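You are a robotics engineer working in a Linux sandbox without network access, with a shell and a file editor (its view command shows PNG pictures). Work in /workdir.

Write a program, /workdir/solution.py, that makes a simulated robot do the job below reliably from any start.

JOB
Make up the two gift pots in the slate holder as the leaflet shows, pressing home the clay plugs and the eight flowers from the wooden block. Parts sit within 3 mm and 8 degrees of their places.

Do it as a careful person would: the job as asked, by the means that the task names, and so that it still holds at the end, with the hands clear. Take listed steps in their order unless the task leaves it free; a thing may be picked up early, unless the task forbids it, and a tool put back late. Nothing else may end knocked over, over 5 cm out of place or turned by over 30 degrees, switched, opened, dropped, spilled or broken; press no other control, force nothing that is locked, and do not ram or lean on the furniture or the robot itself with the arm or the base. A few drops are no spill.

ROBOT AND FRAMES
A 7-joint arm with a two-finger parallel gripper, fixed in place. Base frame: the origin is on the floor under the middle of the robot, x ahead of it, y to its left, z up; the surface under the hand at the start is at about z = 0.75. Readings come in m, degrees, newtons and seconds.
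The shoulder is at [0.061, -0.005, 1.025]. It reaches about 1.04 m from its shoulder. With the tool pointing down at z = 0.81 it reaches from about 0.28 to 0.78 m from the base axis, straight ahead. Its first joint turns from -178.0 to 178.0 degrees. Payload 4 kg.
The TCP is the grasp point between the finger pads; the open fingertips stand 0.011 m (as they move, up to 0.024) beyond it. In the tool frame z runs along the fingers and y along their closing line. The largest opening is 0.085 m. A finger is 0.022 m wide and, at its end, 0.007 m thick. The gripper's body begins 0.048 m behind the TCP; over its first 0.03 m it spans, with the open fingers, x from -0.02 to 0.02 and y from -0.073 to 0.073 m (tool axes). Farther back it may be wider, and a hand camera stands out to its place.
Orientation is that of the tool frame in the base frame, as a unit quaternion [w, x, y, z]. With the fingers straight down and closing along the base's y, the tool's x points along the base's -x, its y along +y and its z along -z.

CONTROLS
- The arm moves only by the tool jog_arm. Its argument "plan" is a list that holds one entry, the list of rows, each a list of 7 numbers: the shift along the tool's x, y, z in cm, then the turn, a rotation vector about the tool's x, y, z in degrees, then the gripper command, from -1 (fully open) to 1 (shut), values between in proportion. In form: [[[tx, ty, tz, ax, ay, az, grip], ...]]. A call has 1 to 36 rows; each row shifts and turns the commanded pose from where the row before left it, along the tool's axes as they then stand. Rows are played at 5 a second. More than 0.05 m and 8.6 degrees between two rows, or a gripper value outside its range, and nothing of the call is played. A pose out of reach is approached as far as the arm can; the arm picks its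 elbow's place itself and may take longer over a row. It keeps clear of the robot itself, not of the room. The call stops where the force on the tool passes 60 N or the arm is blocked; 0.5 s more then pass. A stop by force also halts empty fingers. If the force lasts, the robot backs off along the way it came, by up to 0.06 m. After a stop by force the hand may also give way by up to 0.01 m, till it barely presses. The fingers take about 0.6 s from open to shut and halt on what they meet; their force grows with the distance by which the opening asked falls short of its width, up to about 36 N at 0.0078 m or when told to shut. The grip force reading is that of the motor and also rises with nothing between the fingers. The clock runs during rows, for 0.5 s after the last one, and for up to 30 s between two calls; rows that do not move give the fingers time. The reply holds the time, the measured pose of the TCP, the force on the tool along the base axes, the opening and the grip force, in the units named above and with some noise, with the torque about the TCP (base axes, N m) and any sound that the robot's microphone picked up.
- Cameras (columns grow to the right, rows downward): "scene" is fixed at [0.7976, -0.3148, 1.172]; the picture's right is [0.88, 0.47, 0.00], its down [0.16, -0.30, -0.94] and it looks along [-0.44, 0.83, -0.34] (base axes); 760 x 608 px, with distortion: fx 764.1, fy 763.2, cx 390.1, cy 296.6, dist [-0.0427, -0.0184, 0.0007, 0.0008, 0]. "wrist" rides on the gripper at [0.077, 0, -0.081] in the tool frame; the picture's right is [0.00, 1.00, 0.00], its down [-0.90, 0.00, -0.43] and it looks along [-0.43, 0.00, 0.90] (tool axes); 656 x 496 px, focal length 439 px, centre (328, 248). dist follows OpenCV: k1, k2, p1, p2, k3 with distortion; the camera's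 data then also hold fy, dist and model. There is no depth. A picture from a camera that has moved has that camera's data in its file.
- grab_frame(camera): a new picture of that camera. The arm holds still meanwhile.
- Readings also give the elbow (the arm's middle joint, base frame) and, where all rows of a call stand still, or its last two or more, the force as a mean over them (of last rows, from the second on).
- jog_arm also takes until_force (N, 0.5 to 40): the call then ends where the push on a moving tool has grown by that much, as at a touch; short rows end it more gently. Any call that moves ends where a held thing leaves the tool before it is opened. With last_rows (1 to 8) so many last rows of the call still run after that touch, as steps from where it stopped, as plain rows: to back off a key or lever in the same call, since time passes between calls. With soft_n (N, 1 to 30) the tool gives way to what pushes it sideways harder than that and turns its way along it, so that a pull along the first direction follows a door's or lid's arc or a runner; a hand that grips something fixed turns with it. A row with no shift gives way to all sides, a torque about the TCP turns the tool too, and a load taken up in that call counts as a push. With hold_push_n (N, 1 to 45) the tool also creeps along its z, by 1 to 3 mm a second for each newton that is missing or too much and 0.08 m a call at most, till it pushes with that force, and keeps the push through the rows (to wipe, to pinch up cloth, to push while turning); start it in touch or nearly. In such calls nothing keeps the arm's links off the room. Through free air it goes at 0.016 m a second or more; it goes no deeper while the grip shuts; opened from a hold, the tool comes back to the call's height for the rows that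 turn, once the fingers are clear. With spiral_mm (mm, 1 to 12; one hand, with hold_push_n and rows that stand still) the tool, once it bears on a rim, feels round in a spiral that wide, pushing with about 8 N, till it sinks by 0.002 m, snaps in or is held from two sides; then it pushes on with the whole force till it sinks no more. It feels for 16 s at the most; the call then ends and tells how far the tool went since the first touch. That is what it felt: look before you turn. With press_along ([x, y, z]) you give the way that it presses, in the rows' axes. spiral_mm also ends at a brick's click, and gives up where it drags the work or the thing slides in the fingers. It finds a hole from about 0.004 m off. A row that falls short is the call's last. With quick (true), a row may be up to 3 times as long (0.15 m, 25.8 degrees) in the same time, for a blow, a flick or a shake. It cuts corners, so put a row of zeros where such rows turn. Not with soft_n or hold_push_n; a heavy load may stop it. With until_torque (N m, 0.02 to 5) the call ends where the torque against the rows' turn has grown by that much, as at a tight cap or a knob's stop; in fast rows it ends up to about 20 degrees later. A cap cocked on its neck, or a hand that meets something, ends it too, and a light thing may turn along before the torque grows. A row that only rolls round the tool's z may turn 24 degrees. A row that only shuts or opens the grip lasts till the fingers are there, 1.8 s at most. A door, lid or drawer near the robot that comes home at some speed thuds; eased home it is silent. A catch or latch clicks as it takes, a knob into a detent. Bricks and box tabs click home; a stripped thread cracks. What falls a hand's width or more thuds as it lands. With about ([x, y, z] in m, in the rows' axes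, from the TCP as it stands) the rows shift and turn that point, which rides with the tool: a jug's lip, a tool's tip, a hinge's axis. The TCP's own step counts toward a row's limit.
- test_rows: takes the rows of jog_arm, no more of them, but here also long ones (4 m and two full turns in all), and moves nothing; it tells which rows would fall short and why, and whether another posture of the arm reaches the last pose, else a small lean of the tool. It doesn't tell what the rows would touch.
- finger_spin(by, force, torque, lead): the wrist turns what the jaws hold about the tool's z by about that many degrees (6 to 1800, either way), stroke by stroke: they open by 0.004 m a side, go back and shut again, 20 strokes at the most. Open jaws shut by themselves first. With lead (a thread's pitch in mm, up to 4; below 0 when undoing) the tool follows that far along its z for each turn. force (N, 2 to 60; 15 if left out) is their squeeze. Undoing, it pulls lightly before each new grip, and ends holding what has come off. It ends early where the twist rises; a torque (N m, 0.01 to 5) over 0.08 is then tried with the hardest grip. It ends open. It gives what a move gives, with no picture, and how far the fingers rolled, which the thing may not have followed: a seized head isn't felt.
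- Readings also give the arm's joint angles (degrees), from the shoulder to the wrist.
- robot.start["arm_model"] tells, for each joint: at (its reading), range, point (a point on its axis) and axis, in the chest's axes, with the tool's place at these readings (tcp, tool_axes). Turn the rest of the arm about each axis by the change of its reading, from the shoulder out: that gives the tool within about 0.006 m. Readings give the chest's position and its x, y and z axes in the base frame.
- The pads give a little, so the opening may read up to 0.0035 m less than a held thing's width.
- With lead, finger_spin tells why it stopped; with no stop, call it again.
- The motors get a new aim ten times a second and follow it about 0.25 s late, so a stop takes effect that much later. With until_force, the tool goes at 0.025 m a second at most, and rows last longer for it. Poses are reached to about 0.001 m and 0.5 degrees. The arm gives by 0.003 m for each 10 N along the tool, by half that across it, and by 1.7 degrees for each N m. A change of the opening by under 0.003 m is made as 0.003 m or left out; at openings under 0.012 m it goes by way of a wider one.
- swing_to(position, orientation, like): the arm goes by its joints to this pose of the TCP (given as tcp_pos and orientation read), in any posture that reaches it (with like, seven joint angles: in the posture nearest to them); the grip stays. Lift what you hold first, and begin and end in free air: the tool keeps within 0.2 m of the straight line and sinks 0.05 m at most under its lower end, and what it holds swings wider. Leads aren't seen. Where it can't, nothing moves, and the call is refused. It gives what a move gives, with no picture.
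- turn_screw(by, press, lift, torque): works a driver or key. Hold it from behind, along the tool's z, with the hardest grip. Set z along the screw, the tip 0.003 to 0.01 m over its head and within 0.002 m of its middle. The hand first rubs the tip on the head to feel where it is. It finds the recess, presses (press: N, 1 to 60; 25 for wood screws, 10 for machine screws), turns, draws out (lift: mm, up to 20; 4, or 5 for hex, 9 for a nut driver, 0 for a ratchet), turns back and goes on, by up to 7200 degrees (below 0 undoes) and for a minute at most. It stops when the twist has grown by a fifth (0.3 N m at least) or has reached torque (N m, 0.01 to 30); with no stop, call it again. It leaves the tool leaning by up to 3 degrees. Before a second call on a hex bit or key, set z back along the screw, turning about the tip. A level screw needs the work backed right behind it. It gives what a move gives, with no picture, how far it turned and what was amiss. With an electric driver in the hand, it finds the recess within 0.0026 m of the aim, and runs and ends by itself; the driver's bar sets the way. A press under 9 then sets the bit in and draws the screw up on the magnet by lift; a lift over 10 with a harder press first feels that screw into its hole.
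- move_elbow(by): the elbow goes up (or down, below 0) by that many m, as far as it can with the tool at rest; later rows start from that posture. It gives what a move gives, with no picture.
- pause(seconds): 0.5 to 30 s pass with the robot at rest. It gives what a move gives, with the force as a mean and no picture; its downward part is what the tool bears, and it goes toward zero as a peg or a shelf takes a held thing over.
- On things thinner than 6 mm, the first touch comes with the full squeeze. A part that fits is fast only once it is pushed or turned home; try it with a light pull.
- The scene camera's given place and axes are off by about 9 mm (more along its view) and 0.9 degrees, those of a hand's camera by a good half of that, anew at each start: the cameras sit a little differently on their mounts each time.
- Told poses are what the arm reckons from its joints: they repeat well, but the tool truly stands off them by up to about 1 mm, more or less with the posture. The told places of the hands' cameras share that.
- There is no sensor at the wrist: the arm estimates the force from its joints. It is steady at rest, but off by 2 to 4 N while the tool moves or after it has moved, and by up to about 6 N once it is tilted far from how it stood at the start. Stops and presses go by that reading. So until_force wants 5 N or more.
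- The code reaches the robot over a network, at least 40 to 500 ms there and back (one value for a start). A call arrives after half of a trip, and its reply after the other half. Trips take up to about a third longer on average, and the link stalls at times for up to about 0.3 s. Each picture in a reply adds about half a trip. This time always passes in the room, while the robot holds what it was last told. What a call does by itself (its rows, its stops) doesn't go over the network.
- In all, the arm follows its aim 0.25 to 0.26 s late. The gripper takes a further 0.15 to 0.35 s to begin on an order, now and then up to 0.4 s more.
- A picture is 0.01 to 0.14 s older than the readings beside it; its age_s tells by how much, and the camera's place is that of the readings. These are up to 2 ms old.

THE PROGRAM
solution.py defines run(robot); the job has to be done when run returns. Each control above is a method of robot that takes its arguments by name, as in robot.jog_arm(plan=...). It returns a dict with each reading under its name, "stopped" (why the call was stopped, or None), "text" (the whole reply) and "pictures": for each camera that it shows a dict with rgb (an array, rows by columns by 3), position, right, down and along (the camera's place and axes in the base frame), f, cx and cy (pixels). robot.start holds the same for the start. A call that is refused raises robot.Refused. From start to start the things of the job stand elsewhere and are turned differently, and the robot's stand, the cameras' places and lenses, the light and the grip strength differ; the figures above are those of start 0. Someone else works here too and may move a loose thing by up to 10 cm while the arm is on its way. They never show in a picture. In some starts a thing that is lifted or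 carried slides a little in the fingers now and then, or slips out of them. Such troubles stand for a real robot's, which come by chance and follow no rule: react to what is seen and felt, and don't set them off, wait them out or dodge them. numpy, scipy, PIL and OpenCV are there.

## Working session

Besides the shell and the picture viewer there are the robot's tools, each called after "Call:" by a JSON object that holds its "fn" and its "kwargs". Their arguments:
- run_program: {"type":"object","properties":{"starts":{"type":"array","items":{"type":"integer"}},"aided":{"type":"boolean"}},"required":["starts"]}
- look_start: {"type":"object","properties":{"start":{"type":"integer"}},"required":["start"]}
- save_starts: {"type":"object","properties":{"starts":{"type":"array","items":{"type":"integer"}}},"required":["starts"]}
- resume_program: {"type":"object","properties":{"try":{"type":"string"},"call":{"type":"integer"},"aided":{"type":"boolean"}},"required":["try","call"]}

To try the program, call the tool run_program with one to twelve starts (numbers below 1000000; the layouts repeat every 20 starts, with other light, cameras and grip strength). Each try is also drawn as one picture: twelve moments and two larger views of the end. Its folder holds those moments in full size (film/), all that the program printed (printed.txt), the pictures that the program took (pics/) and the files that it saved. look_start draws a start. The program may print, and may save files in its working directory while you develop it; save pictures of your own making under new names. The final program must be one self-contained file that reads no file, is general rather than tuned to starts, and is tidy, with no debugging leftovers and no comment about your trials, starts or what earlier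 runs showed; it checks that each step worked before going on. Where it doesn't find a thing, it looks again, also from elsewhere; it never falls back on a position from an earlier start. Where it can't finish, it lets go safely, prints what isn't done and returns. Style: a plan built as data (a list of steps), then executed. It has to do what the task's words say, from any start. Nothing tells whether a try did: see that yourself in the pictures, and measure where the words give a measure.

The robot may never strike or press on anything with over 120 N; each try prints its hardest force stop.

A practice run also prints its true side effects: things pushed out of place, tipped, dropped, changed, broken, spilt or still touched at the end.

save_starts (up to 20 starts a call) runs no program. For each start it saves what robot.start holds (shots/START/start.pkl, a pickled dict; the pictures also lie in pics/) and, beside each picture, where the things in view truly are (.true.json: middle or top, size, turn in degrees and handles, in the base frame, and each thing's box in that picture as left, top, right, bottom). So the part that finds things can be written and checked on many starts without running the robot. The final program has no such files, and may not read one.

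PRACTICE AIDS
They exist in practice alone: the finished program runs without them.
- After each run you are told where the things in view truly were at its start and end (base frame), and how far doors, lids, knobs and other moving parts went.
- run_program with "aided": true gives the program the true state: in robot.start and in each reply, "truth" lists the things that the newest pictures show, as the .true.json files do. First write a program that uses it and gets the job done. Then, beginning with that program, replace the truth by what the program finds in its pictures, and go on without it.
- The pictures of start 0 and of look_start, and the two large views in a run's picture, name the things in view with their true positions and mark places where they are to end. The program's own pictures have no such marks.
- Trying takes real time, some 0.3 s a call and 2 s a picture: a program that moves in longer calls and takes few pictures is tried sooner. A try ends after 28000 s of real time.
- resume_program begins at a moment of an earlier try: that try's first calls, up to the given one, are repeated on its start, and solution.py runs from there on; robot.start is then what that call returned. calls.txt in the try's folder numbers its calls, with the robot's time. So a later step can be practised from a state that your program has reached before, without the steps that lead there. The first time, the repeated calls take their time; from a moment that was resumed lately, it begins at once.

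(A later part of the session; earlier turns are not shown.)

View /workdir/start0/pics/000_wrist.png

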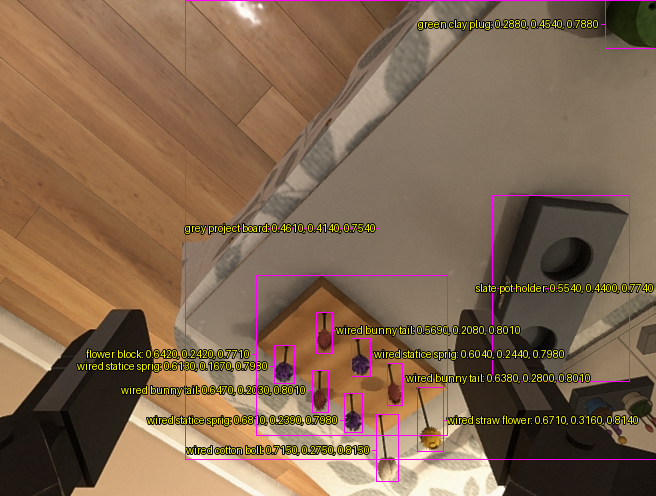

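View /workdir/start0/pics/000_scene.png

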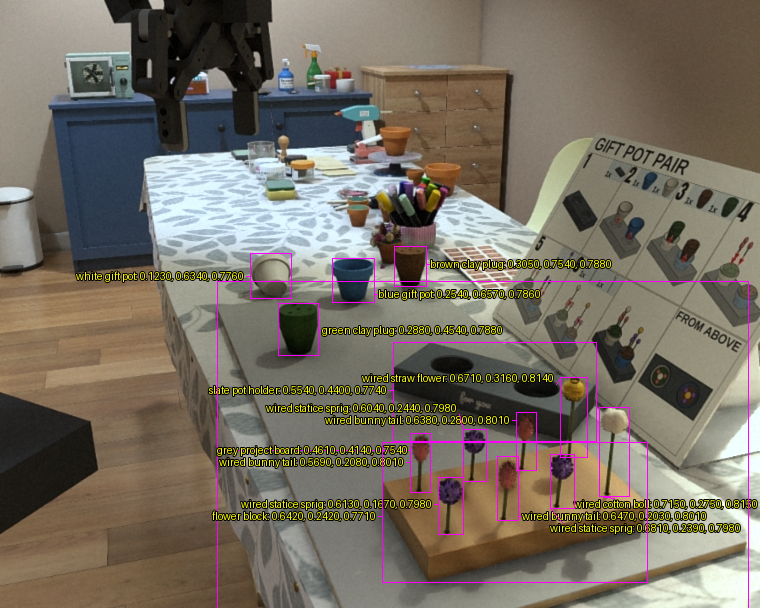

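View /workdir/v/l0.png

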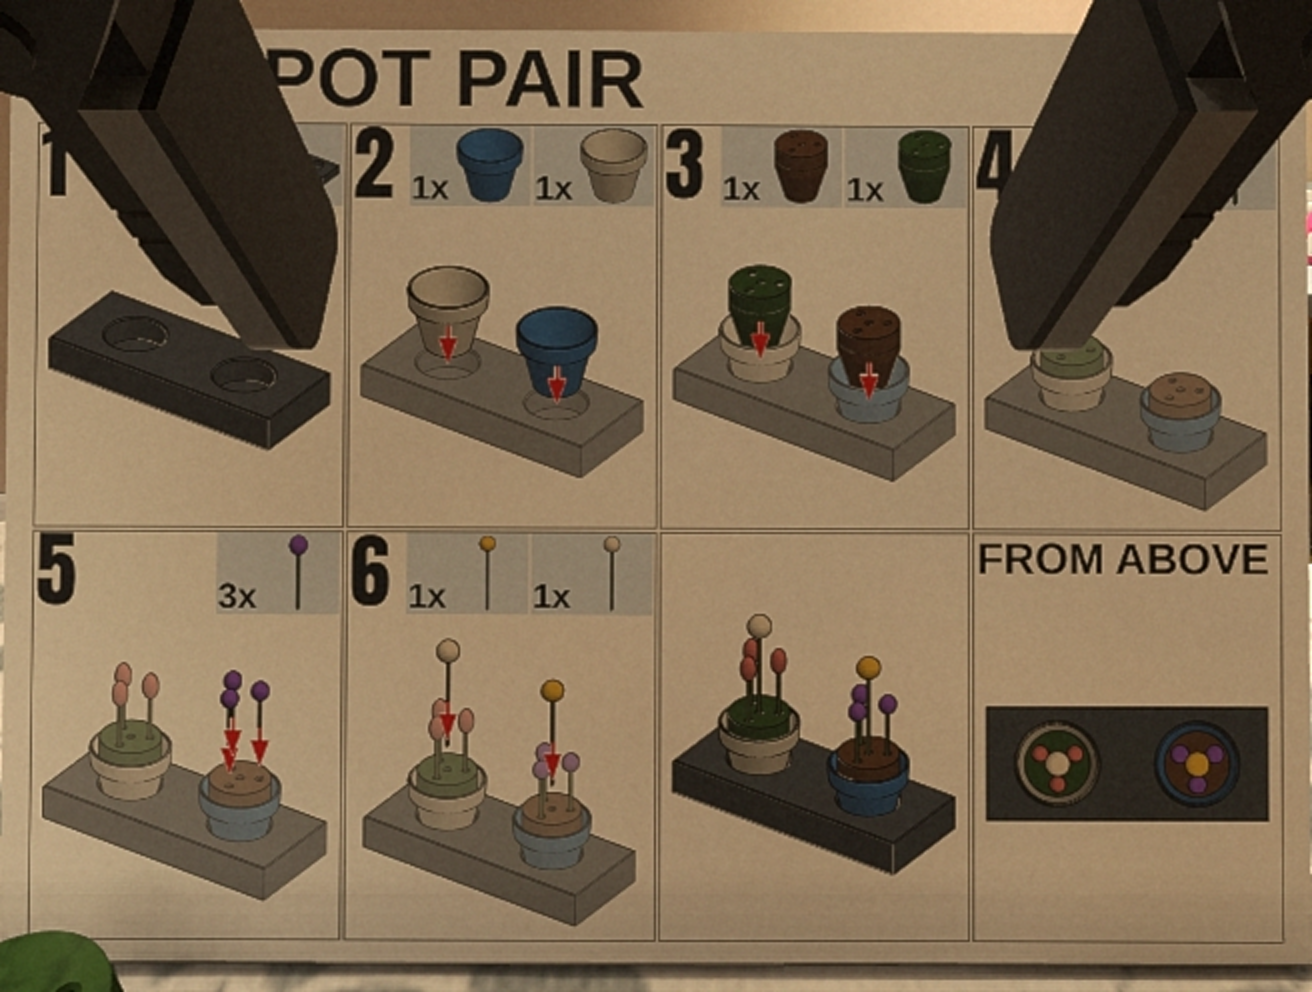

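```bash
cd /workdir && cat src/a_geometry.py src/b_vision.py
```

```text
"""Make up the two gift pots: pots into the holder, plugs into the pots, flowers into the plugs.

Everything is found with the wrist camera, by fitting the edges of simple models to its pictures.
A pose is a 4 x 4 matrix in the base frame; a part's frame has its origin under its foot, z up its axis.
"""
import copy
from contextlib import suppress
from dataclasses import dataclass

import cv2
import numpy as np
from scipy.spatial.distance import cdist
from scipy.spatial.transform import Rotation


class Setback(Exception):
    """A step did not go as it should; it may be tried again."""


# ---------------------------------------------------------------- geometry

UP = np.array([0.0, 0.0, 1.0])
inverse = np.linalg.inv
norm = np.linalg.norm


def pose(position=(0, 0, 0), rotation=np.eye(3)):
    T = np.eye(4)
    T[:3, :3], T[:3, 3] = rotation, position
    return T


def turn(axis, degrees):
    """Rotation about a vector, or about the axis 'x', 'y' or 'z'."""
    axis = np.eye(3)["xyz".index(axis)] if isinstance(axis, str) else unit(axis)
    return Rotation.from_rotvec(axis * degrees, degrees=True).as_matrix()


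def turned(T, pivot, rotation):
    return pose(pivot, rotation) @ pose(-pivot) @ T


def raised(T, height):
    return pose(height * UP) @ T


def at_height(T, z):
    return raised(T, z - T[2, 3])


def apply(T, points):
    return np.asarray(points) @ T[:3, :3].T + T[:3, 3]


def unit(v):
    return v / (norm(v, axis=-1, keepdims=True) + 1e-12)


def wrap(degrees, period=360):
    return (degrees + period / 2) % period - period / 2


def bearing(v):
    return np.degrees(np.arctan2(v[1], v[0]))


def angle(a, b):
    return np.degrees(np.arccos(np.clip(unit(a) @ unit(b), -1, 1)))


def yaw_of(T):
    return bearing(T[:3, 0])


def tilt_of(T):
    return angle(T[:3, 2], UP)


def alike(S, T, distance):
    """Whether two poses are within this distance and about 4 degrees of each other."""
    return norm(S[:3, 3] - T[:3, 3]) < distance and norm(S[:3, :3] - T[:3, :3]) < 0.1


def aligning(a, b):
    """The least rotation that brings direction a to direction b."""
    return turn(np.cross(a, b), angle(a, b))


def grid(*axes):
    return np.stack(np.meshgrid(*axes, indexing="ij"), axis=-1).reshape(-1, len(axes)).astype(float)


def span(half, step):
    n = int(round(half / step))
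    return np.arange(-n, n + 1) * step


def disc(radius, step):
    points = grid(span(radius, step), span(radius, step), [0])
    return points[norm(points, axis=1) <= 1.01 * radius]


# ---------------------------------------------------------------- shapes
# edges(eye) lists the edge points in sight from eye, each as a position and a tangent.

def circle(centre, radius, n):
    a = np.linspace(0, 2 * np.pi, n, endpoint=False)
    ring = np.c_[np.cos(a), np.sin(a), 0 * a]
    return np.c_[np.add(centre, radius * ring), np.cross(UP, ring)]


def line(a, b, n):
    a, b = np.array(a, float), np.array(b, float)
    return np.c_[a + np.outer((np.arange(n) + 0.5) / n, b - a), np.tile(unit(b - a), (n, 1))]


class Lathe:
    """A round body given by its profile (radius, height), with marks on its top."""

    def __init__(self, profile, rings, sides, marks=()):
        self.profile, self.rings, self.sides, self.marks = np.array(profile), rings, sides, list(marks)
        self.radius, self.height = self.profile.max(axis=0)
        self.body = np.vstack([circle([0, 0, z], r, 16)[:, :3] for r, z in self.profile])
        self.hulls = [self.body]
        solid = np.zeros((700, 400), np.uint8)
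        cv2.fillPoly(solid, [np.round(self.profile * 1e4 + [0, 50]).astype(np.int32)], 1)
        self.solid = cv2.erode(solid, np.ones((7, 7))) > 0

    def outline(self, eye):
        parts = [circle([0, 0, self.profile[i, 1]], self.profile[i, 0], n) for i, n in self.rings]
        for i, n in self.sides:
            (r0, z0), (r1, z1) = self.profile[i:i + 2]
            grazing = (r0 + (r1 - r0) / (z1 - z0) * (eye[2] - z0)) / (norm(eye[:2]) + 1e-9)
            for side in (1, -1) if abs(grazing) < 1 else ():
                a = np.arctan2(eye[1], eye[0]) + side * np.arccos(grazing)
                c, s = np.cos(a), np.sin(a)
                parts.append(line([r0 * c, r0 * s, z0], [r1 * c, r1 * s, z1], n))
        E = np.vstack(parts)
        rays = E[:, None, :3] + unit(eye - E[:, :3])[:, None] * np.arange(0.001, 0.07, 0.002)[:, None]
        r = np.clip(np.hypot(rays[..., 0], rays[..., 1]) * 1e4, 0, 399).astype(int)
        z = np.clip(rays[..., 2] * 1e4 + 50, 0, 699).astype(int)
        return E[~self.solid[z, r].any(axis=1)]

    def edges(self, eye):
        return np.vstack([self.outline(eye)] + (self.marks if eye[2] > self.height + 0.02 else []))

    def resting(self, tilt):
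        """Its pose when it rests at this tilt with its middle over the origin."""
        R = turn("y", tilt)
        return pose([-R[0, 2] * self.height / 2, 0, -(self.profile @ [-abs(R[2, 0]), R[2, 2]]).min()], R)


class Slab:
    """A box, with marks on or over its top."""

    def __init__(self, length, width, height, marks=()):
        self.size, self.height, self.marks = np.array([length, width, height]), height, list(marks)
        self.body = grid(np.linspace(-0.5, 0.5, 18), np.linspace(-0.5, 0.5, 12), [1]) * self.size

    def edges(self, eye):
        x, y, h = self.size * [0.5, 0.5, 1]
        corners = np.array([[-x, -y, h], [x, -y, h], [x, y, h], [-x, y, h]])
        parts = list(self.marks)
        for a, b in zip(corners, np.roll(corners, -1, axis=0)):
            n = int(30 * norm(b - a) / (x + y))
            parts.append(line(a, b, n))
            if np.cross(b - a, UP) @ (eye - a) > 0:
                parts.append(line(a - h * UP, b - h * UP, n // 2))
        return np.vstack(parts)

    outline = edges


class Sprig:
    """A thin stem with a round head; head is the height of the head's middle."""

    def __init__(self, height, head, radius):
        self.height, self.head, self.radius = height, head, radius
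        ball = unit(grid(*[(-1, 0, 1)] * 3)) * [radius, radius, height - head]
        self.body = np.vstack([ball + head * UP, line([0, 0, 0], head * UP, 8)[:, :3]])
        self.hulls = [1.35 * ball + head * UP, grid((-0.0022, 0.0022), (-0.0022, 0.0022), (0, head))]

    def edges(self, eye):
        side, neck = unit(np.cross(UP, eye)), 2 * self.head - self.height
        stem = [line(s * side + 0.002 * UP, s * side + (neck - 0.002) * UP, 24) for s in (0.00125, -0.00125)]
        across = np.array([side, unit(np.cross(eye - self.head * UP, side)), [0, 0, 0]])
        across *= [self.radius, self.radius, self.height - self.head]
        ring = circle([0, 0, 0], 1, 20)
        return np.vstack(stem + [np.c_[ring[:, :3] @ across + self.head * UP, unit(ring[:, 3:] @ across)]])

    outline = edges

    def resting(self, tilt):
        """Its pose when it lies with its head over the origin."""
        R = turn("y", tilt)
        return pose([-R[0, 2] * self.head, 0, 0.001], R)


class Pads:
    """The finger pads of the open gripper, in the tool frame."""

    height = 0

    def edges(self, eye):
        x, w, tip, root = 0.011, 0.04255, 0.0114, -0.0262
        parts = []
        for s in (1, -1):
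            parts += [line([x, s * (w + t), tip - 0.004], [x, s * (w + t), root + 0.001], 24) for t in (0.00133, 0.0064)]
            parts += [line([x, s * (w + 0.0023), root], [x, s * (w + 0.0054), root], 8),
                      line([x - 0.003, s * w, tip], [0.004 - x, s * w, tip], 16),
                      line([-x, s * w, tip - 0.005], [-x, s * w, root + 0.002], 24)]
        return np.vstack(parts)


class Mouths:
    """The rims of a plug's holes."""

    height = 0

    def edges(self, eye):
        return np.vstack([circle(hole, 0.0032, 24) for hole in HOLES.values()])


def middle(shape, T):
    """The middle of a shape at pose T; of a flower, the middle of its head."""
    return apply(T, [0, 0, shape.head if isinstance(shape, Sprig) else shape.height / 2])


# ---------------------------------------------------------------- the parts

TABLE_TOP, BOARD_TOP = 0.75, 0.759
SOCKETS = {"left": np.array([-0.052, 0, 0.01]), "right": np.array([0.052, 0, 0.01])}  # their floors, in the holder
HOLES = {name: turn("z", a) @ [r, 0, 0.0567] for name, r, a in (
    ("front", 0.015, -90), ("back right", 0.015, 30), ("back left", 0.015, 150), ("middle", 0, 0))}  # in a plug
RACK = grid((-0.03, 0.03), (-0.075, -0.025, 0.025, 0.075), [0.005])  # where the stems end in the block
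PLUG_SEAT = 0.0055  # from a pot's foot to the foot of its plug
PLANTED_DEPTH = 0.0145

PADS, MOUTHS = Pads(), Mouths()
BOARD = Slab(0.7, 0.34, 0.009)
POT = Lathe([(0, 0), (0.0182, 0), (0.0275, 0.0395), (0.031, 0.0395), (0.0317, 0.0537), (0.0291, 0.0537),
             (0.0255, 0.0395), (0.0165, 0.003), (0, 0.003)],
            rings=[(1, 30), (3, 40), (4, 48), (5, 48)], sides=[(1, 8), (3, 3)])
PLUG = Lathe([(0, 0), (0.015, 0), (0.0244, 0.033), (0.0244, 0.0567), (0, 0.0567)],
             rings=[(1, 24), (3, 60)], sides=[(1, 7), (2, 5)],
             marks=[circle(hole, r, 12) for hole in HOLES.values() for r in (0.0032, 0.0019)])
POTTED = Lathe([(0, 0.034), (0.031, 0.034), (0.0317, 0.0482), (0.0291, 0.0482), (0.0255, 0.035), (0.0244, 0.035),
                (0.0244, 0.0567), (0, 0.0567)],
               rings=[(2, 48), (3, 48), (6, 60)], sides=[], marks=PLUG.marks)  # a plug with the rim of its pot


def holder_shape(filled=()):
    """The holder: an empty socket shows its edge, a filled one the rim of its pot."""
    return Slab(0.21, 0.084, 0.03, [circle(floor + POT.height * UP, POT.radius, 36) if side in filled else
                                    circle(floor + 0.0188 * UP, 0.024, 36) for side, floor in SOCKETS.items()])


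@dataclass(eq=False)
class Part:
    name: str
    shape: object
    colour: tuple  # against the grey board, as logarithms: brightness, red to green, blue to green; leeway of brightness
    width: float = 0  # the opening of the jaws that hold it
    waist: float = 0  # the height at which it is held
    lies_at: float = 0  # its tilt when it lies on its side


HOLDER = Part("slate holder", holder_shape(), (-0.55, -0.08, 0.08, 0.5))
BLOCK = Part("flower block", Slab(0.104, 0.2, 0.025, [circle(p + 0.02 * UP, 0.0022, 10) for p in RACK]),
             (-0.33, 0.27, -0.4, 0.9))
WHITE_POT = Part("white pot", POT, (-0.1, -0.01, -0.04, 1.3), 0.063, 0.0466, 72)
BLUE_POT = Part("blue pot", POT, (-1.3, -0.69, 0.61, 1.6), 0.063, 0.0466, 72)
GREEN_PLUG = Part("green plug", PLUG, (-0.87, -0.39, -0.63, 1.2), 0.049, 0.05, 74)
BROWN_PLUG = Part("brown plug", PLUG, (-0.8, 0.32, -0.38, 0.9), 0.049, 0.05, 74)
BUNNY_TAIL = Part("bunny tail", Sprig(0.073, 0.0615, 0.007), (-0.68, 0.57, -0.06, 1.2), 0.0133, 0.0615, 85)
STATICE = Part("statice sprig", Sprig(0.068, 0.06, 0.008), (-0.63, 0.35, 0.69, 1.2), 0.0152, 0.06, 84)
STRAW_FLOWER = Part("straw flower", Sprig(0.101, 0.09, 0.011), (-0.29, 0.2, -1.03, 1.2), 0.0203, 0.09, 84)
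COTTON_BOLL = Part("cotton boll", Sprig(0.102, 0.091, 0.011), (0.3, 0.0, -0.06, 0.7), 0.0203, 0.091, 84)
STEM_COLOUR = (-0.8, -0.12, -0.5, 0.75)
FLOWERS = {BUNNY_TAIL: 3, STATICE: 3, STRAW_FLOWER: 1, COTTON_BOLL: 1}  # how many of each there are


# ---------------------------------------------------------------- pictures

TOLD_MOUNT = pose([0.0767, 0, -0.0813], turn("y", -25.59) @ turn("z", 90))  # the wrist camera in the tool frame
STANDING = (0.004, 0.004, 0.002, 0.003, 0.003, 0.1)  # how far a fit may move a pose: x, y, z, and turns about them
LOOSE = (0.004, 0.004, 0.003, 0.08, 0.08, 0.2)


def sample(image, uv):
    flat = np.asarray(uv, np.float32).reshape(-1, 2)
    padded = np.zeros((len(flat) // 1024 * 1024 + 1024, 2), np.float32)
    padded[:len(flat)] = np.clip(flat, -9, 9999)
    values = cv2.remap(image, padded.reshape(-1, 1024, 2), None, cv2.INTER_LINEAR)
    return values.reshape(len(padded), -1)[:len(flat)].reshape(np.shape(uv)[:-1] + image.shape[2:])


class View:
    """A picture of the wrist camera, with the place it was taken from."""

    def __init__(self, picture, mount):
        told = pose(picture["position"], np.column_stack([picture[k] for k in ("right", "down", "along")]))
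        self.tool = told @ inverse(TOLD_MOUNT)
        self.camera = self.tool @ mount
        self.f, self.centre = picture["f"], np.array([picture["cx"], picture["cy"]]) - 0.5
        self.rgb = np.float32(picture["rgb"])
        self.smooth = cv2.GaussianBlur(self.rgb, (0, 0), 1.0)
        self.tone = cv2.GaussianBlur(np.sqrt(self.rgb), (0, 0), 0.7)
        self.clear = np.pad(np.ones(np.array(self.rgb.shape[:2]) - 8, np.uint8), 4)
        self.grains = {}

    def without(self, hulls):
        """The same view, taking no notice of the pixels that each set of points encloses."""
        view = copy.copy(self)
        view.clear, view.grains = self.clear.copy(), {}
        for points in hulls:
            if apply(inverse(self.camera), points)[:, 2].min() > 0.005:
                cv2.fillConvexPoly(view.clear, cv2.convexHull(self.project(points).astype(np.int32)), 0)
        return view

    def project(self, points):
        q = (points - self.camera[:3, 3]) @ self.camera[:3, :3]
        return q[..., :2] / np.maximum(q[..., 2:], 1e-3) * self.f + self.centre

    def ray(self, uv):
        return self.camera[:3, :3] @ unit(np.r_[uv - self.centre, self.f])

    def shows(self, uv):
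        return sample(self.clear, uv) > 0

    def eye(self, T):
        return apply(inverse(T), self.camera[:3, 3])

    def trace(self, edges, T):
        """Edge points of a shape at pose T: their places, their pixels and their normals in the picture."""
        P = apply(T, edges[:, :3])
        uv = self.project(P)
        t = unit(self.project(P + 1e-4 * edges[:, 3:] @ T[:3, :3].T) - uv)
        return P, uv, np.c_[t[:, 1], -t[:, 0]]

    def grain(self, blur):
        """For each pixel the direction of its edge (as a doubled angle), and whether the pixel counts."""
        if blur not in self.grains:
            gx, gy = (cv2.Sobel(self.tone, -1, *d, scale=1 / 8) for d in ((1, 0), (0, 1)))
            xx, yy, xy = (gx * gx).sum(axis=2), (gy * gy).sum(axis=2), (gx * gy).sum(axis=2)
            field = cv2.GaussianBlur(np.dstack([xx - yy, 2 * xy]) / (xx + yy + 0.03)[..., None], (0, 0), blur)
            self.grains[blur] = np.dstack([field * self.clear[..., None], self.clear])
        return self.grains[blur]

    def roughness(self):
        light = cv2.GaussianBlur(self.tone.sum(axis=2), (0, 0), 1.2)
        slope = np.hypot(cv2.Sobel(light, -1, 1, 0), cv2.Sobel(light, -1, 0, 1)) / (light + 1)
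        return cv2.GaussianBlur(np.minimum(slope, 0.1), (0, 0), 4)

    def nearest_edges(self, uv, normals, reach):
        """How many pixels along each normal the next edge lies, and whether there is one."""
        s = np.arange(-reach - 1, reach + 1.01, 0.5)
        cuts = uv[:, None] + s[:, None] * normals[:, None]
        along = normals[:, None, ::-1] * [-1, 1]
        tones = sum(sample(self.tone, cuts + k * along) for k in (-1.5, 0, 1.5)) / 3
        g = norm(tones[:, 2:] - tones[:, :-2], axis=2)
        a, b, c, s = g[:, :-2], g[:, 1:-1], g[:, 2:], s[2:-2]
        merit = np.where((b >= a) & (b >= c) & (b > 0.12), np.minimum(b, 1) * np.exp(-(s / reach) ** 2), 0)
        best = np.arange(len(uv)), merit.argmax(axis=1)
        offset = s[best[1]] + 0.25 * (a - c)[best] / np.minimum((a - 2 * b + c)[best], -1e-6)
        return offset, (merit[best] > 0) & self.shows(uv)


def scores(shape, T, shifts, views, blur, coarse=False, least=0.6):
    """How well the pictures' edges follow the shape's (1 at best), for each shift of pose T.

    The score falls off if less than the share least of the shape is in sight.
    """
    total, count, whole = 0, 0, 0
    for view in views:
        P, uv, n = view.trace(shape.outline(view.eye(T))[::2] if coarse else shape.edges(view.eye(T)), T)
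        weight = 1 / np.exp(-cdist(uv, uv, "sqeuclidean") / 16).sum(axis=1)
        axes = view.camera[:3, :3]
        q = np.float32((P - view.camera[:3, 3]) @ axes) + np.float32(shifts @ axes)[:, None]
        seen = sample(view.grain(blur), q[..., :2] * (view.f / q[..., 2:]) + np.float32(view.centre))
        total += seen[..., 0] @ (weight * (n[:, 0] ** 2 - n[:, 1] ** 2)) + seen[..., 1] @ (weight * 2 * n[:, 0] * n[:, 1])
        count += seen[..., 2] @ weight
        whole = max(whole, weight.sum())
    return total / np.maximum(count, least * whole)


def best_near(shape, T, shifts, spins, views, blur, axis=UP, coarse=False):
    """The best scoring pose among the shifts of T and its spins about the shape's middle."""
    tries = [turned(T, middle(shape, T), turn(axis, spin)) for spin in spins]
    s = np.array([scores(shape, S, shifts, views, blur, coarse) for S in tries])
    i, j = np.unravel_index(s.argmax(), s.shape)
    return pose(shifts[j]) @ tries[i], s.max()


def fit(shape, T, views, slack, reaches=(5, 4, 3, 2, 2), least=0.6):
    """Draw the shape's edges onto those of the pictures. Gives the pose and its score."""
    slack, moved = np.array(slack), np.zeros(6)
    for reach in reaches:
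        J, r = [], []
        for view in views:
            P, uv, n = view.trace(shape.edges(view.eye(T)), T)
            offset, found = view.nearest_edges(uv, n, reach)
            slope = np.stack([((view.project(P + 1e-4 * e) - uv) * n).sum(axis=1) * 1e4 for e in np.eye(3)], axis=1)
            J.append(np.c_[slope, np.cross(P - T[:3, 3], slope)][found] * slack)
            r.append(offset[found])
        J, r, step = np.vstack(J), np.concatenate(r), np.zeros(6)
        for _ in range(8):
            w = 1 / (1 + ((r - J @ step) / max(0.5, reach / 4)) ** 2)
            step = np.linalg.solve(J.T * w @ J + 4 * np.eye(6), J.T @ (w * r) - 4 * moved)
        moved += step
        shift, spin = np.split(step * slack, 2)
        T = pose(T[:3, 3] + shift, Rotation.from_rotvec(spin).as_matrix() @ T[:3, :3])
    return T, scores(shape, T, np.zeros((1, 3)), views, 0.5, least=least)[0]


def true_mount(picture):
    """Where the camera really sits on the hand, from how it sees the open fingers; and the fit's score."""
    view, T = View(picture, TOLD_MOUNT), np.eye(4)
    view.camera = TOLD_MOUNT
    for half, step, blur in ((0.02, 0.001, 3), (0.001, 0.00025, 1)):
        T, _ = best_near(PADS, T, grid(*[span(half, step)] * 3), [0], [view], blur)
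    T, score = fit(PADS, T, [view], [0.01] * 6, (5, 4, 3, 2, 2, 1.5))
    return inverse(T) @ TOLD_MOUNT, score


def lettering(view, holder):
    """How brightly a line of text stands out on the side of the holder that faces its -y."""
    face = apply(holder, grid(span(0.018, 0.001), [-0.042], np.arange(1, 30) / 1000)).reshape(-1, 29, 3)
    light = np.log(sample(view.rgb, view.project(face)).mean(axis=2) + 4)
    return np.median(light[:, 10:20].max(axis=1) - np.maximum(light[:, :10].min(axis=1), light[:, 20:].min(axis=1)))


def stem_tip(view, head, tip):
    """The pixel where a stem ends that is expected to run from head to tip, or None if no stem shows.

    The stem is a thin line that is greener than what lies on both sides of it.
    """
    log = np.log(cv2.GaussianBlur(view.rgb, (0, 0), 0.8) + 4)
    green = log @ np.float32([-0.1, 0.8, -1])
    head, tip = view.project(np.array([head, tip]))
    along = unit(tip - head)
    across, steps = along[::-1] * [-1, 1], np.arange(25, 320)
    offsets = grid(span(8, 2), span(0.3, 0.008))
    tracks = head + steps[:, None] * along + (offsets[:, :1] + offsets[:, 1:] * steps)[..., None] * across
    ridge = np.mean([sample(green, tracks + k * across) for k in (-1, 0, 1)], axis=0)
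    ridge -= np.maximum(*[sample(green, tracks + k * across) for k in (-8, 8)])
    level = 0.15
    for _ in range(2):
        sums = np.cumsum(np.clip(ridge, 0, 4 * level) - level, axis=1)
        gain = sums - np.minimum.accumulate(sums[:, :50], axis=1)[:, np.minimum(np.arange(len(steps)), 49)]
        track, end = np.unravel_index(gain.argmax(), gain.shape)
        level = max(0.05, np.median(ridge[track, max(0, end - 15):end + 1]) / 2)
    debug("tip", tip, tracks[track, end] - tip, "gain", gain.max(), "level", level)  #DBG
    return tracks[track, end] if gain.max() > 10 * level else None
```

```bash
cd /workdir && cat src/c_arm.py src/d_bench.py
```

```text
# ---------------------------------------------------------------- the arm

SHOULDER = np.array([0.06, 0.0, 1.025])
UPPER_ARM, FOREARM, HAND_LENGTH = 0.4208, 0.3143, 0.3095
OPEN = 0.085
HAND_BOXES = [grid(*sides) for sides in (
    [(-0.02, 0.02), (-0.073, 0.073), (-0.1, -0.048)], [(-0.058, 0.04), (-0.04, 0.04), (-0.3, -0.08)],
    [(0.04, 0.1), (-0.025, 0.025), (-0.13, -0.077)], [(0.03, 0.082), (-0.048, 0.048), (-0.17, -0.133)])]


def fingertip(width):
    """How far the fingers reach beyond the TCP at this opening."""
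    return np.sqrt(0.057 ** 2 - (width / 2 - 0.0062) ** 2) - 0.0325


def finger_boxes(width):
    w, tip = width / 2, fingertip(width)
    links = [(0.0115, (w, w + 0.008), (tip - 0.039, tip)), (0.009, (w, w + 0.015), (tip - 0.04, tip - 0.017)),
             (0.016, (w + 0.002, w + 0.022), (-0.055, tip - 0.038)), (0.014, (w, w + 0.036), (-0.06, tip - 0.046))]
    return [grid((-x, x), np.multiply(y, side), z) for x, y, z in links for side in (1, -1)]


def hand_down(heading, tilt=0):
    """Fingers down, the camera looking toward heading; with a tilt it looks more steeply down."""
    return turn("z", heading) @ np.diag([-1.0, 1.0, -1.0]) @ turn("y", tilt)


def holding(point, rotation, width, depth):
    """The tool pose that has this point between the pads, that deep behind the fingertips."""
    return pose(point - rotation[:, 2] * (fingertip(width) - depth), rotation)


def backed(T, distance):
    return T @ pose([0, 0, -distance])


def azimuth(T):
    return bearing(T[:3, 3] - SHOULDER)


def roll_of(T):
    """About the angle of the last joint at this tool pose."""
    return wrap(bearing(T[:3, 1]) + 90 - azimuth(T))


def within_reach(T):
    wrist = apply(T, [0, 0, -HAND_LENGTH]) - SHOULDER
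    d = norm(wrist)
    if not (0.28 < d < 0.722 and norm(wrist[:2]) > 0.15 and norm(T[:2, 3]) > 0.2 and abs(roll_of(T)) < 145):
        return False
    bend = np.degrees(np.arccos((d ** 2 + FOREARM ** 2 - UPPER_ARM ** 2) / (2 * d * FOREARM)))
    return angle(turn(np.cross(UP, wrist), bend) @ wrist, T[:3, 2]) < 110


def drawn_in(T):
    """Pose T, brought level toward the robot as far as it takes to be within reach."""
    inward = unit((SHOULDER - T[:3, 3]) * [1, 1, 0])
    return next(filter(within_reach, (pose(d * inward) @ T for d in np.arange(0, 0.15, 0.01))), T)


def way(start, goal, step):
    """Poses along the straight line to the goal, turning in the sense that the last joint allows."""
    shift = goal[:3, 3] - start[:3, 3]
    swing = roll_of(goal) - roll_of(start) + wrap(azimuth(goal) - azimuth(start))
    lean = Rotation.from_matrix((turn("z", swing) @ start[:3, :3]).T @ goal[:3, :3]).as_rotvec(degrees=True)
    n = int(np.ceil(max(1, norm(shift) / step - 1e-6, (abs(swing) + norm(lean)) / 8)))
    return [pose(start[:3, 3] + s * shift, turn("z", s * swing) @ start[:3, :3] @ turn(lean, s * norm(lean)))
            for s in np.arange(1, n + 1) / n]


def clearance(T, width, obstacles):
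    """The least distance between the hand at pose T and the obstacle points."""
    q = apply(inverse(T), obstacles[norm(obstacles[:, :2] - T[:2, 3], axis=1) < 0.25])
    boxes = finger_boxes(width) + HAND_BOXES
    gaps = [norm(q - np.clip(q, box.min(axis=0), box.max(axis=0)), axis=1).min(initial=1) for box in boxes]
    return min(*gaps, apply(T, np.vstack(boxes[2:]))[:, 2].min() - BOARD_TOP)


class Arm:
    """Moves the tool between poses, works the fingers and takes pictures."""

    def __init__(self, robot):
        self.robot, self.grip, self.mount, self.snaps = robot, -1.0, TOLD_MOUNT, 0
        self.read(robot.start)

    def read(self, reply):
        w, x, y, z = reply["orientation"]
        self.at = pose(reply["tcp_pos"], Rotation.from_quat([x, y, z, w]).as_matrix())
        self.reply, self.width = reply, reply["gripper_width"]
        self.push = reply.get("mean force", reply["wrist_force"])[2]
        self.snaps += "snap" in reply["text"] or "click" in reply["text"]
        debug_reply(self)  #DBG

    def row(self, start, goal):
        S = inverse(start) @ goal
        return np.r_[S[:3, 3] * 100, Rotation.from_matrix(S[:3, :3]).as_rotvec(degrees=True), self.grip].tolist()

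    def move(self, *goals, step=0.035, **options):
        """Go through the goals. False if the arm was stopped or fell short on the way."""
        path = [self.at] + [T for a, b in zip((self.at,) + goals, goals) for T in way(a, b, step)]
        path += [] if options else path[-1:] * 2
        for i in range(0, len(path) - 1, 36):
            leg = path[i:i + 37]
            self.read(self.robot.jog_arm(plan=[list(map(self.row, leg, leg[1:]))], **options))
            if self.reply["stopped"] or not alike(self.at, leg[-1], 0.012):
                return False
        return True

    def met_something(self):
        """Whether the last move was stopped, other than by the arm's keeping clear of the robot."""
        return bool(self.reply["stopped"]) and "robot's body" not in self.reply["stopped"]

    def swing_to(self, goal):
        """Go by the joints to the goal, arriving with the elbow up."""
        x, y, z, w = Rotation.from_matrix(goal[:3, :3]).as_quat().tolist()
        like = [float(azimuth(goal)), 15, 0, 60, 0, 90, float(roll_of(goal))]
        with suppress(self.robot.Refused):
            self.read(self.robot.swing_to(position=goal[:3, 3].tolist(), orientation=[w, x, y, z], like=like))

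    def feel_toward(self, goal, force, step=0.004):
        """Go gently toward the goal, stopping at a touch. Gives the distance that is left."""
        self.move(goal, step=step, until_force=force)
        return norm(self.at[:3, 3] - goal[:3, 3])

    def open_to(self, *widths):
        rows = [[0] * 6 + [float(np.clip(1 - 2 * width / OPEN, -1, 1))] for width in widths]
        self.grip = rows[-1][6]
        self.read(self.robot.jog_arm(plan=[rows + rows[-1:] * 2]))

    def squeeze(self, width, fully):
        """Close in short steps: a flower's head breaks if the fingers come fast or press with their whole force."""
        self.open_to(*(width + 0.0042 - 0.0032 * np.arange(4)), *[0] * fully)

    def picture(self):
        reply = self.robot.grab_frame(camera="wrist")
        debug_picture(self, reply)  #DBG
        return reply["pictures"]["wrist"]

    def look(self):
        view = View(self.picture(), self.mount)
        return view.without([apply(view.tool, box) for box in finger_boxes(self.width)])

    def calibrate(self):
        """Find the camera's true mount, turning the hand till the fingers stand out well."""
        picture = self.robot.start["pictures"]["wrist"]
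        for _ in range(5):
            self.mount, score = true_mount(picture)
            debug("mount", score, self.mount[:3, 3] - TOLD_MOUNT[:3, 3])  #DBG
            if score > 0.6:
                return
            self.move(turned(self.at, self.at[:3, 3], turn("z", -np.sign(roll_of(self.at)) * 40)))
            picture = self.picture()
        raise Setback("the camera does not show the fingers")

    def raise_elbow(self):
        if abs(self.reply["joint angles"][2]) > 40:
            with suppress(self.robot.Refused):
                self.read(self.robot.move_elbow(by=0.2))


# ---------------------------------------------------------------- what lies where

SURE = 0.55  # the score from which a fit is believed


class Bench:
    """What is known of the things on the table, and how to find them in pictures."""

    def __init__(self):
        self.board, self.grey = None, None
        self.poses = {}  # the holder, the block, pots, plugs, and flowers that have fallen
        self.seated = {}  # pot or plug: side of the holder
        self.rack = {}  # hole of the block: flower
        self.planted = {}  # (plug, hole): flower

    def shape_of(self, part):
        if part is HOLDER:
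            return holder_shape(self.seated.values())
        return POTTED if part.shape is PLUG and part in self.seated else part.shape

    def seat(self, part, side):
        """Where the foot of a pot or plug belongs."""
        return apply(self.poses[HOLDER], SOCKETS[side] + (PLUG_SEAT * UP if part.shape is PLUG else 0))

    def skew(self, plug):
        """By how many degrees a seated plug misses having a hole to the front."""
        return wrap(yaw_of(self.poses[plug]) - yaw_of(self.poses[HOLDER]), 120)

    def in_rack(self, hole):
        block = self.poses[BLOCK]
        return at_height(block, BOARD_TOP if block[2, 3] > BOARD_TOP - BOARD.height / 2 else TABLE_TOP) @ pose(RACK[hole])

    def in_plug(self, plug, hole):
        return pose(apply(self.poses[plug], HOLES[hole]) - PLANTED_DEPTH * UP)

    def standing_flowers(self, without=None):
        return ([(flower, self.in_rack(hole)) for hole, flower in self.rack.items() if hole != without] +
                [(flower, self.in_plug(*place)) for place, flower in self.planted.items() if place != without])

    def has_lost(self, flower):
        return [kind for kind, _ in self.standing_flowers()].count(flower) < FLOWERS[flower]

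    def past_flowers(self, view):
        return view.without([apply(T, hull) for flower, T in self.standing_flowers() for hull in flower.shape.hulls])

    def bodies(self, without=None):
        """Points on each thing."""
        things = [(part, T) for part, T in self.poses.items() if part is not without]
        return [apply(T, part.shape.body) for part, T in things + self.standing_flowers(without)]

    def obstacles(self, without=None):
        """The things, and a funnel round the board beyond which the leaflet and other things stand."""
        x, y, _ = BOARD.size / 2
        behind = [(s, y + 0.02 + h / 2, h) for s, h in grid(span(0.46, 0.02), np.arange(0, 0.28, 0.02))]
        beside = [(side * (x + 0.08 + h / 2), s, h) for side, s, h in grid((1, -1), span(y, 0.02), np.arange(0, 0.15, 0.02))]
        return np.vstack(self.bodies(without) + [apply(self.board, behind + beside)])

    def highest_between(self, a, b):
        points = np.vstack(self.bodies() + [[[*a[:2], BOARD_TOP + PLUG.height]]])
        near = cdist(points[:, :2], np.linspace(a[:2], b[:2], 20)).min(axis=1) < 0.14
        return points[near, 2].max()

    def spots(self, part):
        """A grid over the board and the table round it, each point at the height at which the part would rest there."""
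        points = apply(self.board, grid(span(0.49, 0.005), span(0.24, 0.005), [0]))
        bases = [] if isinstance(part.shape, Slab) else [base for base in (HOLDER, BLOCK) if base in self.poses]
        for slab, T in [(BOARD, self.board)] + [(base.shape, self.poses[base]) for base in bases]:
            over = (np.abs(apply(inverse(T), points)) < slab.size / 2 + 0.003)[:, :2].all(axis=1)
            points[over, 2] = T[2, 3] + slab.height
        if HOLDER in bases and isinstance(part.shape, Lathe):
            points = np.vstack([points] + [self.seat(part, side) for side in SOCKETS])
        return points

    def hue_at(self, points, view):
        """The colours that the view shows at these points, in the terms of a part's colour."""
        log = np.log((sample(view.smooth, view.project(points)) + 4) / (self.grey + 4))
        return np.stack([log.mean(axis=-1), log[..., 0] - log[..., 1], log[..., 2] - log[..., 1]], axis=-1)

    def coloured(self, points, colour, views):
        """For each point the share of the views in which it has this colour."""
        shown = np.array([view.shows(view.project(points)) for view in views])
        leeway = [colour[3]] + 2 * [0.22 + 0.25 * np.hypot(*colour[1:3])]
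        match = np.array([norm((self.hue_at(points, view) - colour[:3]) / leeway, axis=-1) < 1 for view in views])
        return (shown & match).sum(axis=0) / np.maximum(shown.sum(axis=0), 1)

    def has_colour(self, part, T, views):
        """The share of the part at pose T that has its colour. A lying flower must show its stem, too."""
        if part not in FLOWERS:
            return self.coloured(apply(T, part.shape.height * 0.8 * UP) + disc(0.012, 0.006), part.colour, views).mean()
        head = self.coloured(middle(part.shape, T) + disc(0.004, 0.002), part.colour, views).mean()
        stem = self.coloured(apply(T, line([0, 0, 0], (part.waist - 0.015) * UP, 12)[:, :3]), STEM_COLOUR, views).mean()
        return head if tilt_of(T) < 20 else min(head, stem)

    def stem_strays(self, flower, T, view):
        """Whether the stem of a held flower, thought to be at pose T, shows to one side of that."""
        leans, stem = span(14, 1), line(0.003 * UP, (flower.waist - 0.022) * UP, 20)[:, :3]
        points = np.array([apply(turned(T, middle(flower.shape, T), turn(view.tool[:3, 0], lean)), stem) for lean in leans])
        mismatch = norm((self.hue_at(points, view) - STEM_COLOUR[:3]) / [1, 0.15, 0.4], axis=-1)
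        likeness = np.exp(-mismatch ** 2).mean(axis=1)
        debug("strays", likeness[abs(leans) >= 3].max() - likeness[abs(leans) <= 1].max(), leans[likeness.argmax()], likeness.max())  #DBG
        return likeness[abs(leans) >= 3].max() > likeness[abs(leans) <= 1].max() + 0.1

    def leaning(self, place, view):
        """The pose of a flower that stands loose in its hole, from where its head shows."""
        flower, T = self.planted[place], self.in_plug(*place)
        view = view.without([apply(S, kind.shape.hulls[0]) for kind, S in self.standing_flowers(place) if kind is flower])
        head, radius = middle(flower.shape, T), flower.shape.radius
        heads, points = head + disc(0.008, 0.0005), head + disc(0.008 + radius, 0.001)
        colour = np.median(self.hue_at(head + disc(0.004, 0.001), view), axis=0)
        likeness = np.exp(-norm((self.hue_at(points, view) - colour) / [0.7, 0.3, 0.4], axis=1) ** 2)
        fits = (cdist(heads, points) < radius) @ ((likeness - 0.3) * view.shows(view.project(points)))
        debug("leaning", (heads[fits.argmax()] - head) * 1000)  #DBG
        return turned(T, T[:3, 3], aligning(UP, heads[fits.argmax()] - T[:3, 3]))

    def find_board(self, views):
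        """The board is the plain rectangle. Its y axis is set to point away from the robot."""
        axis, kernel = span(0.7, 0.005), span(0.45, 0.005)
        centre = np.mean([view.camera[:3, 3] for view in views], axis=0) * [1, 1, 0]
        points = centre + grid(axis, axis, [BOARD_TOP])
        rough = np.min([np.where(v.shows(v.project(points)), sample(v.roughness(), v.project(points)), 1) for v in views], axis=0)
        plain = np.float32(rough < np.sort(rough)[int(BOARD.size[:2].prod() / 2 / 0.005 ** 2)]).reshape(len(axis), -1)
        guesses = []
        for yaw in range(0, 180, 3):
            beyond = (np.abs(grid(kernel, kernel, [0]) @ turn("z", yaw)) - BOARD.size / 2)[:, :2].max(axis=1)
            weights = np.float32(beyond < -0.005) - 2 * (np.abs(beyond - 0.01) < 0.015)
            share = cv2.filter2D(plain, -1, weights.reshape(len(kernel), -1))
            guesses.append((at_height(pose(points[share.argmax()], turn("z", yaw)), TABLE_TOP), share.max()))
        guesses = [best_near(BOARD, T, disc(0.06, 0.004), span(2, 1), views, 2)[0] for T, _ in best(guesses, 4)]
        (T, score), = best([fit(BOARD, T, views, STANDING) for T in guesses], 1)
        debug("board", T[:3, 3], yaw_of(T), score)  #DBG
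        if score < 0.3:
            return False
        away = T[:3, 1] @ (T[:3, 3] - SHOULDER) > 0
        self.board = pose([*T[:2, 3], TABLE_TOP], turn("z", yaw_of(T) + (0 if away else 180)))
        top = apply(self.board, grid(span(0.33, 0.01), span(0.15, 0.01), [BOARD.height]))
        self.grey = np.median(np.vstack([sample(v.rgb, v.project(top))[v.shows(v.project(top))] for v in views]), axis=0)
        return True

    def refit_board(self, view):
        self.board = at_height(fit(BOARD, self.board, [view], STANDING, (8, 6, 4, 3, 2))[0], TABLE_TOP)

    def board_edges(self):
        """Points along the foot of the board's edges, each with the direction that leads away from the board."""
        half, edges = BOARD.size / 2, []
        for i, side in ((0, 1), (0, -1), (1, 1), (1, -1)):
            out, along = side * self.board[:3, i], self.board[:3, 1 - i]
            edges += [(self.board[:3, 3] + half[i] * out + s * along, out) for s in span(half[1 - i] - 0.04, 0.03)]
        return edges

    def find(self, part, views):
        """Search the whole bench for a part, standing or lying."""
        shape, spots, views = self.shape_of(part), self.spots(part), [self.past_flowers(view) for view in views]
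        rests = [] if part in FLOWERS else [(np.eye(4), range(0, 180, 5) if isinstance(shape, Slab) else [0])]
        rests += [(shape.resting(part.lies_at), range(0, 360, 3 if part in FLOWERS else 12))] if part.lies_at else []
        fits = []
        for rest, spins in rests:
            likely = spots[self.coloured(spots + middle(shape, rest), part.colour, views) > 0.5]
            tiles, guesses = np.floor(likely[:, :2] / 0.1), []
            for tile in np.unique(tiles, axis=0):
                here = likely[(tiles == tile).all(axis=1)]
                centre = here.mean(axis=0)
                guesses.append(best_near(shape, pose(centre) @ rest, here - centre, spins, views, 2.5, coarse=True))
            fits += [self.closer(part, T, views, 0.006) for T, _ in best(guesses, 8)]
            if any(score > 0.7 for _, score in fits):
                break
        debug("find", part.name, [score for _, score in best(fits, 3)])  #DBG
        return bool(fits) and self.believe(part, *best(fits, 1)[0])

    def closer(self, part, T, views, reach):
        """The best pose of a part within reach of T, and its score."""
        shape, upright = self.shape_of(part), tilt_of(T) < 20
        if reach:
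            spins = [0] if upright and isinstance(shape, Lathe) else span(9, 3)
            T, _ = best_near(shape, T, disc(reach, reach / 6), spins, views, 2, coarse=True)
        T, score = fit(shape, T, views, STANDING if upright or part in FLOWERS else LOOSE, least=0.6 if reach else 0.3)
        if reach and upright and part.shape is PLUG:
            T, _ = best_near(shape, T, disc(0, 1), span(60, 5), views, 1)
            T, score = fit(shape, T, views, STANDING)
        return T, score * (part is HOLDER or part is BLOCK or part in self.seated or self.has_colour(part, T, views) > 0.5)

    def believe(self, part, T, score):
        """Note a part's pose if its score allows. What sits in the holder moves with it."""
        if score < SURE:
            return False
        if part in (HOLDER, BLOCK) and part in self.poses:
            if abs(wrap(yaw_of(T) - yaw_of(self.poses[part]))) > 90:
                T = T @ pose(rotation=turn("z", 180))
            for other in self.seated if part is HOLDER else ():
                self.poses[other] = T @ inverse(self.poses[HOLDER]) @ self.poses[other]
        self.poses[part] = T
        return True

    def confirm(self, part, view, reach=0.012):
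        """Is the part still about where it was? If so its pose is brought up to date."""
        view = self.past_flowers(view)
        T, score = self.closer(part, self.poses[part], [view], 0)
        moved, better = self.closer(part, self.poses[part], [view], reach)
        debug("  direct", score, "searched", better)  #DBG
        if better > score + 0.04:
            T, score = moved, better
        debug_fit(self, part, T, score, view)  #DBG
        return self.believe(part, T, score)

    def turn_to_holes(self, plug, view):
        """See how a plug that is full of flowers is turned, by the holes that show past their heads."""
        view = view.without([apply(T, flower.shape.hulls[0]) for flower, T in self.standing_flowers()])
        self.poses[plug], _ = best_near(MOUTHS, self.poses[plug], disc(0, 1), span(30, 0.5), [view], 1)

    def read_rack(self, view):
        """Note which flower stands in which hole of the block."""
        self.rack = {}
        for hole in range(len(RACK)):
            (flower, share), = best([(f, self.has_colour(f, self.in_rack(hole), [view])) for f in FLOWERS], 1)
            if share > 0.6:
                self.rack[hole] = flower
        debug("rack", [f.name[:3] for f in self.rack.values()])  #DBG


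def best(scored, n):
    return sorted(scored, key=lambda pair: -pair[1])[:n]
```

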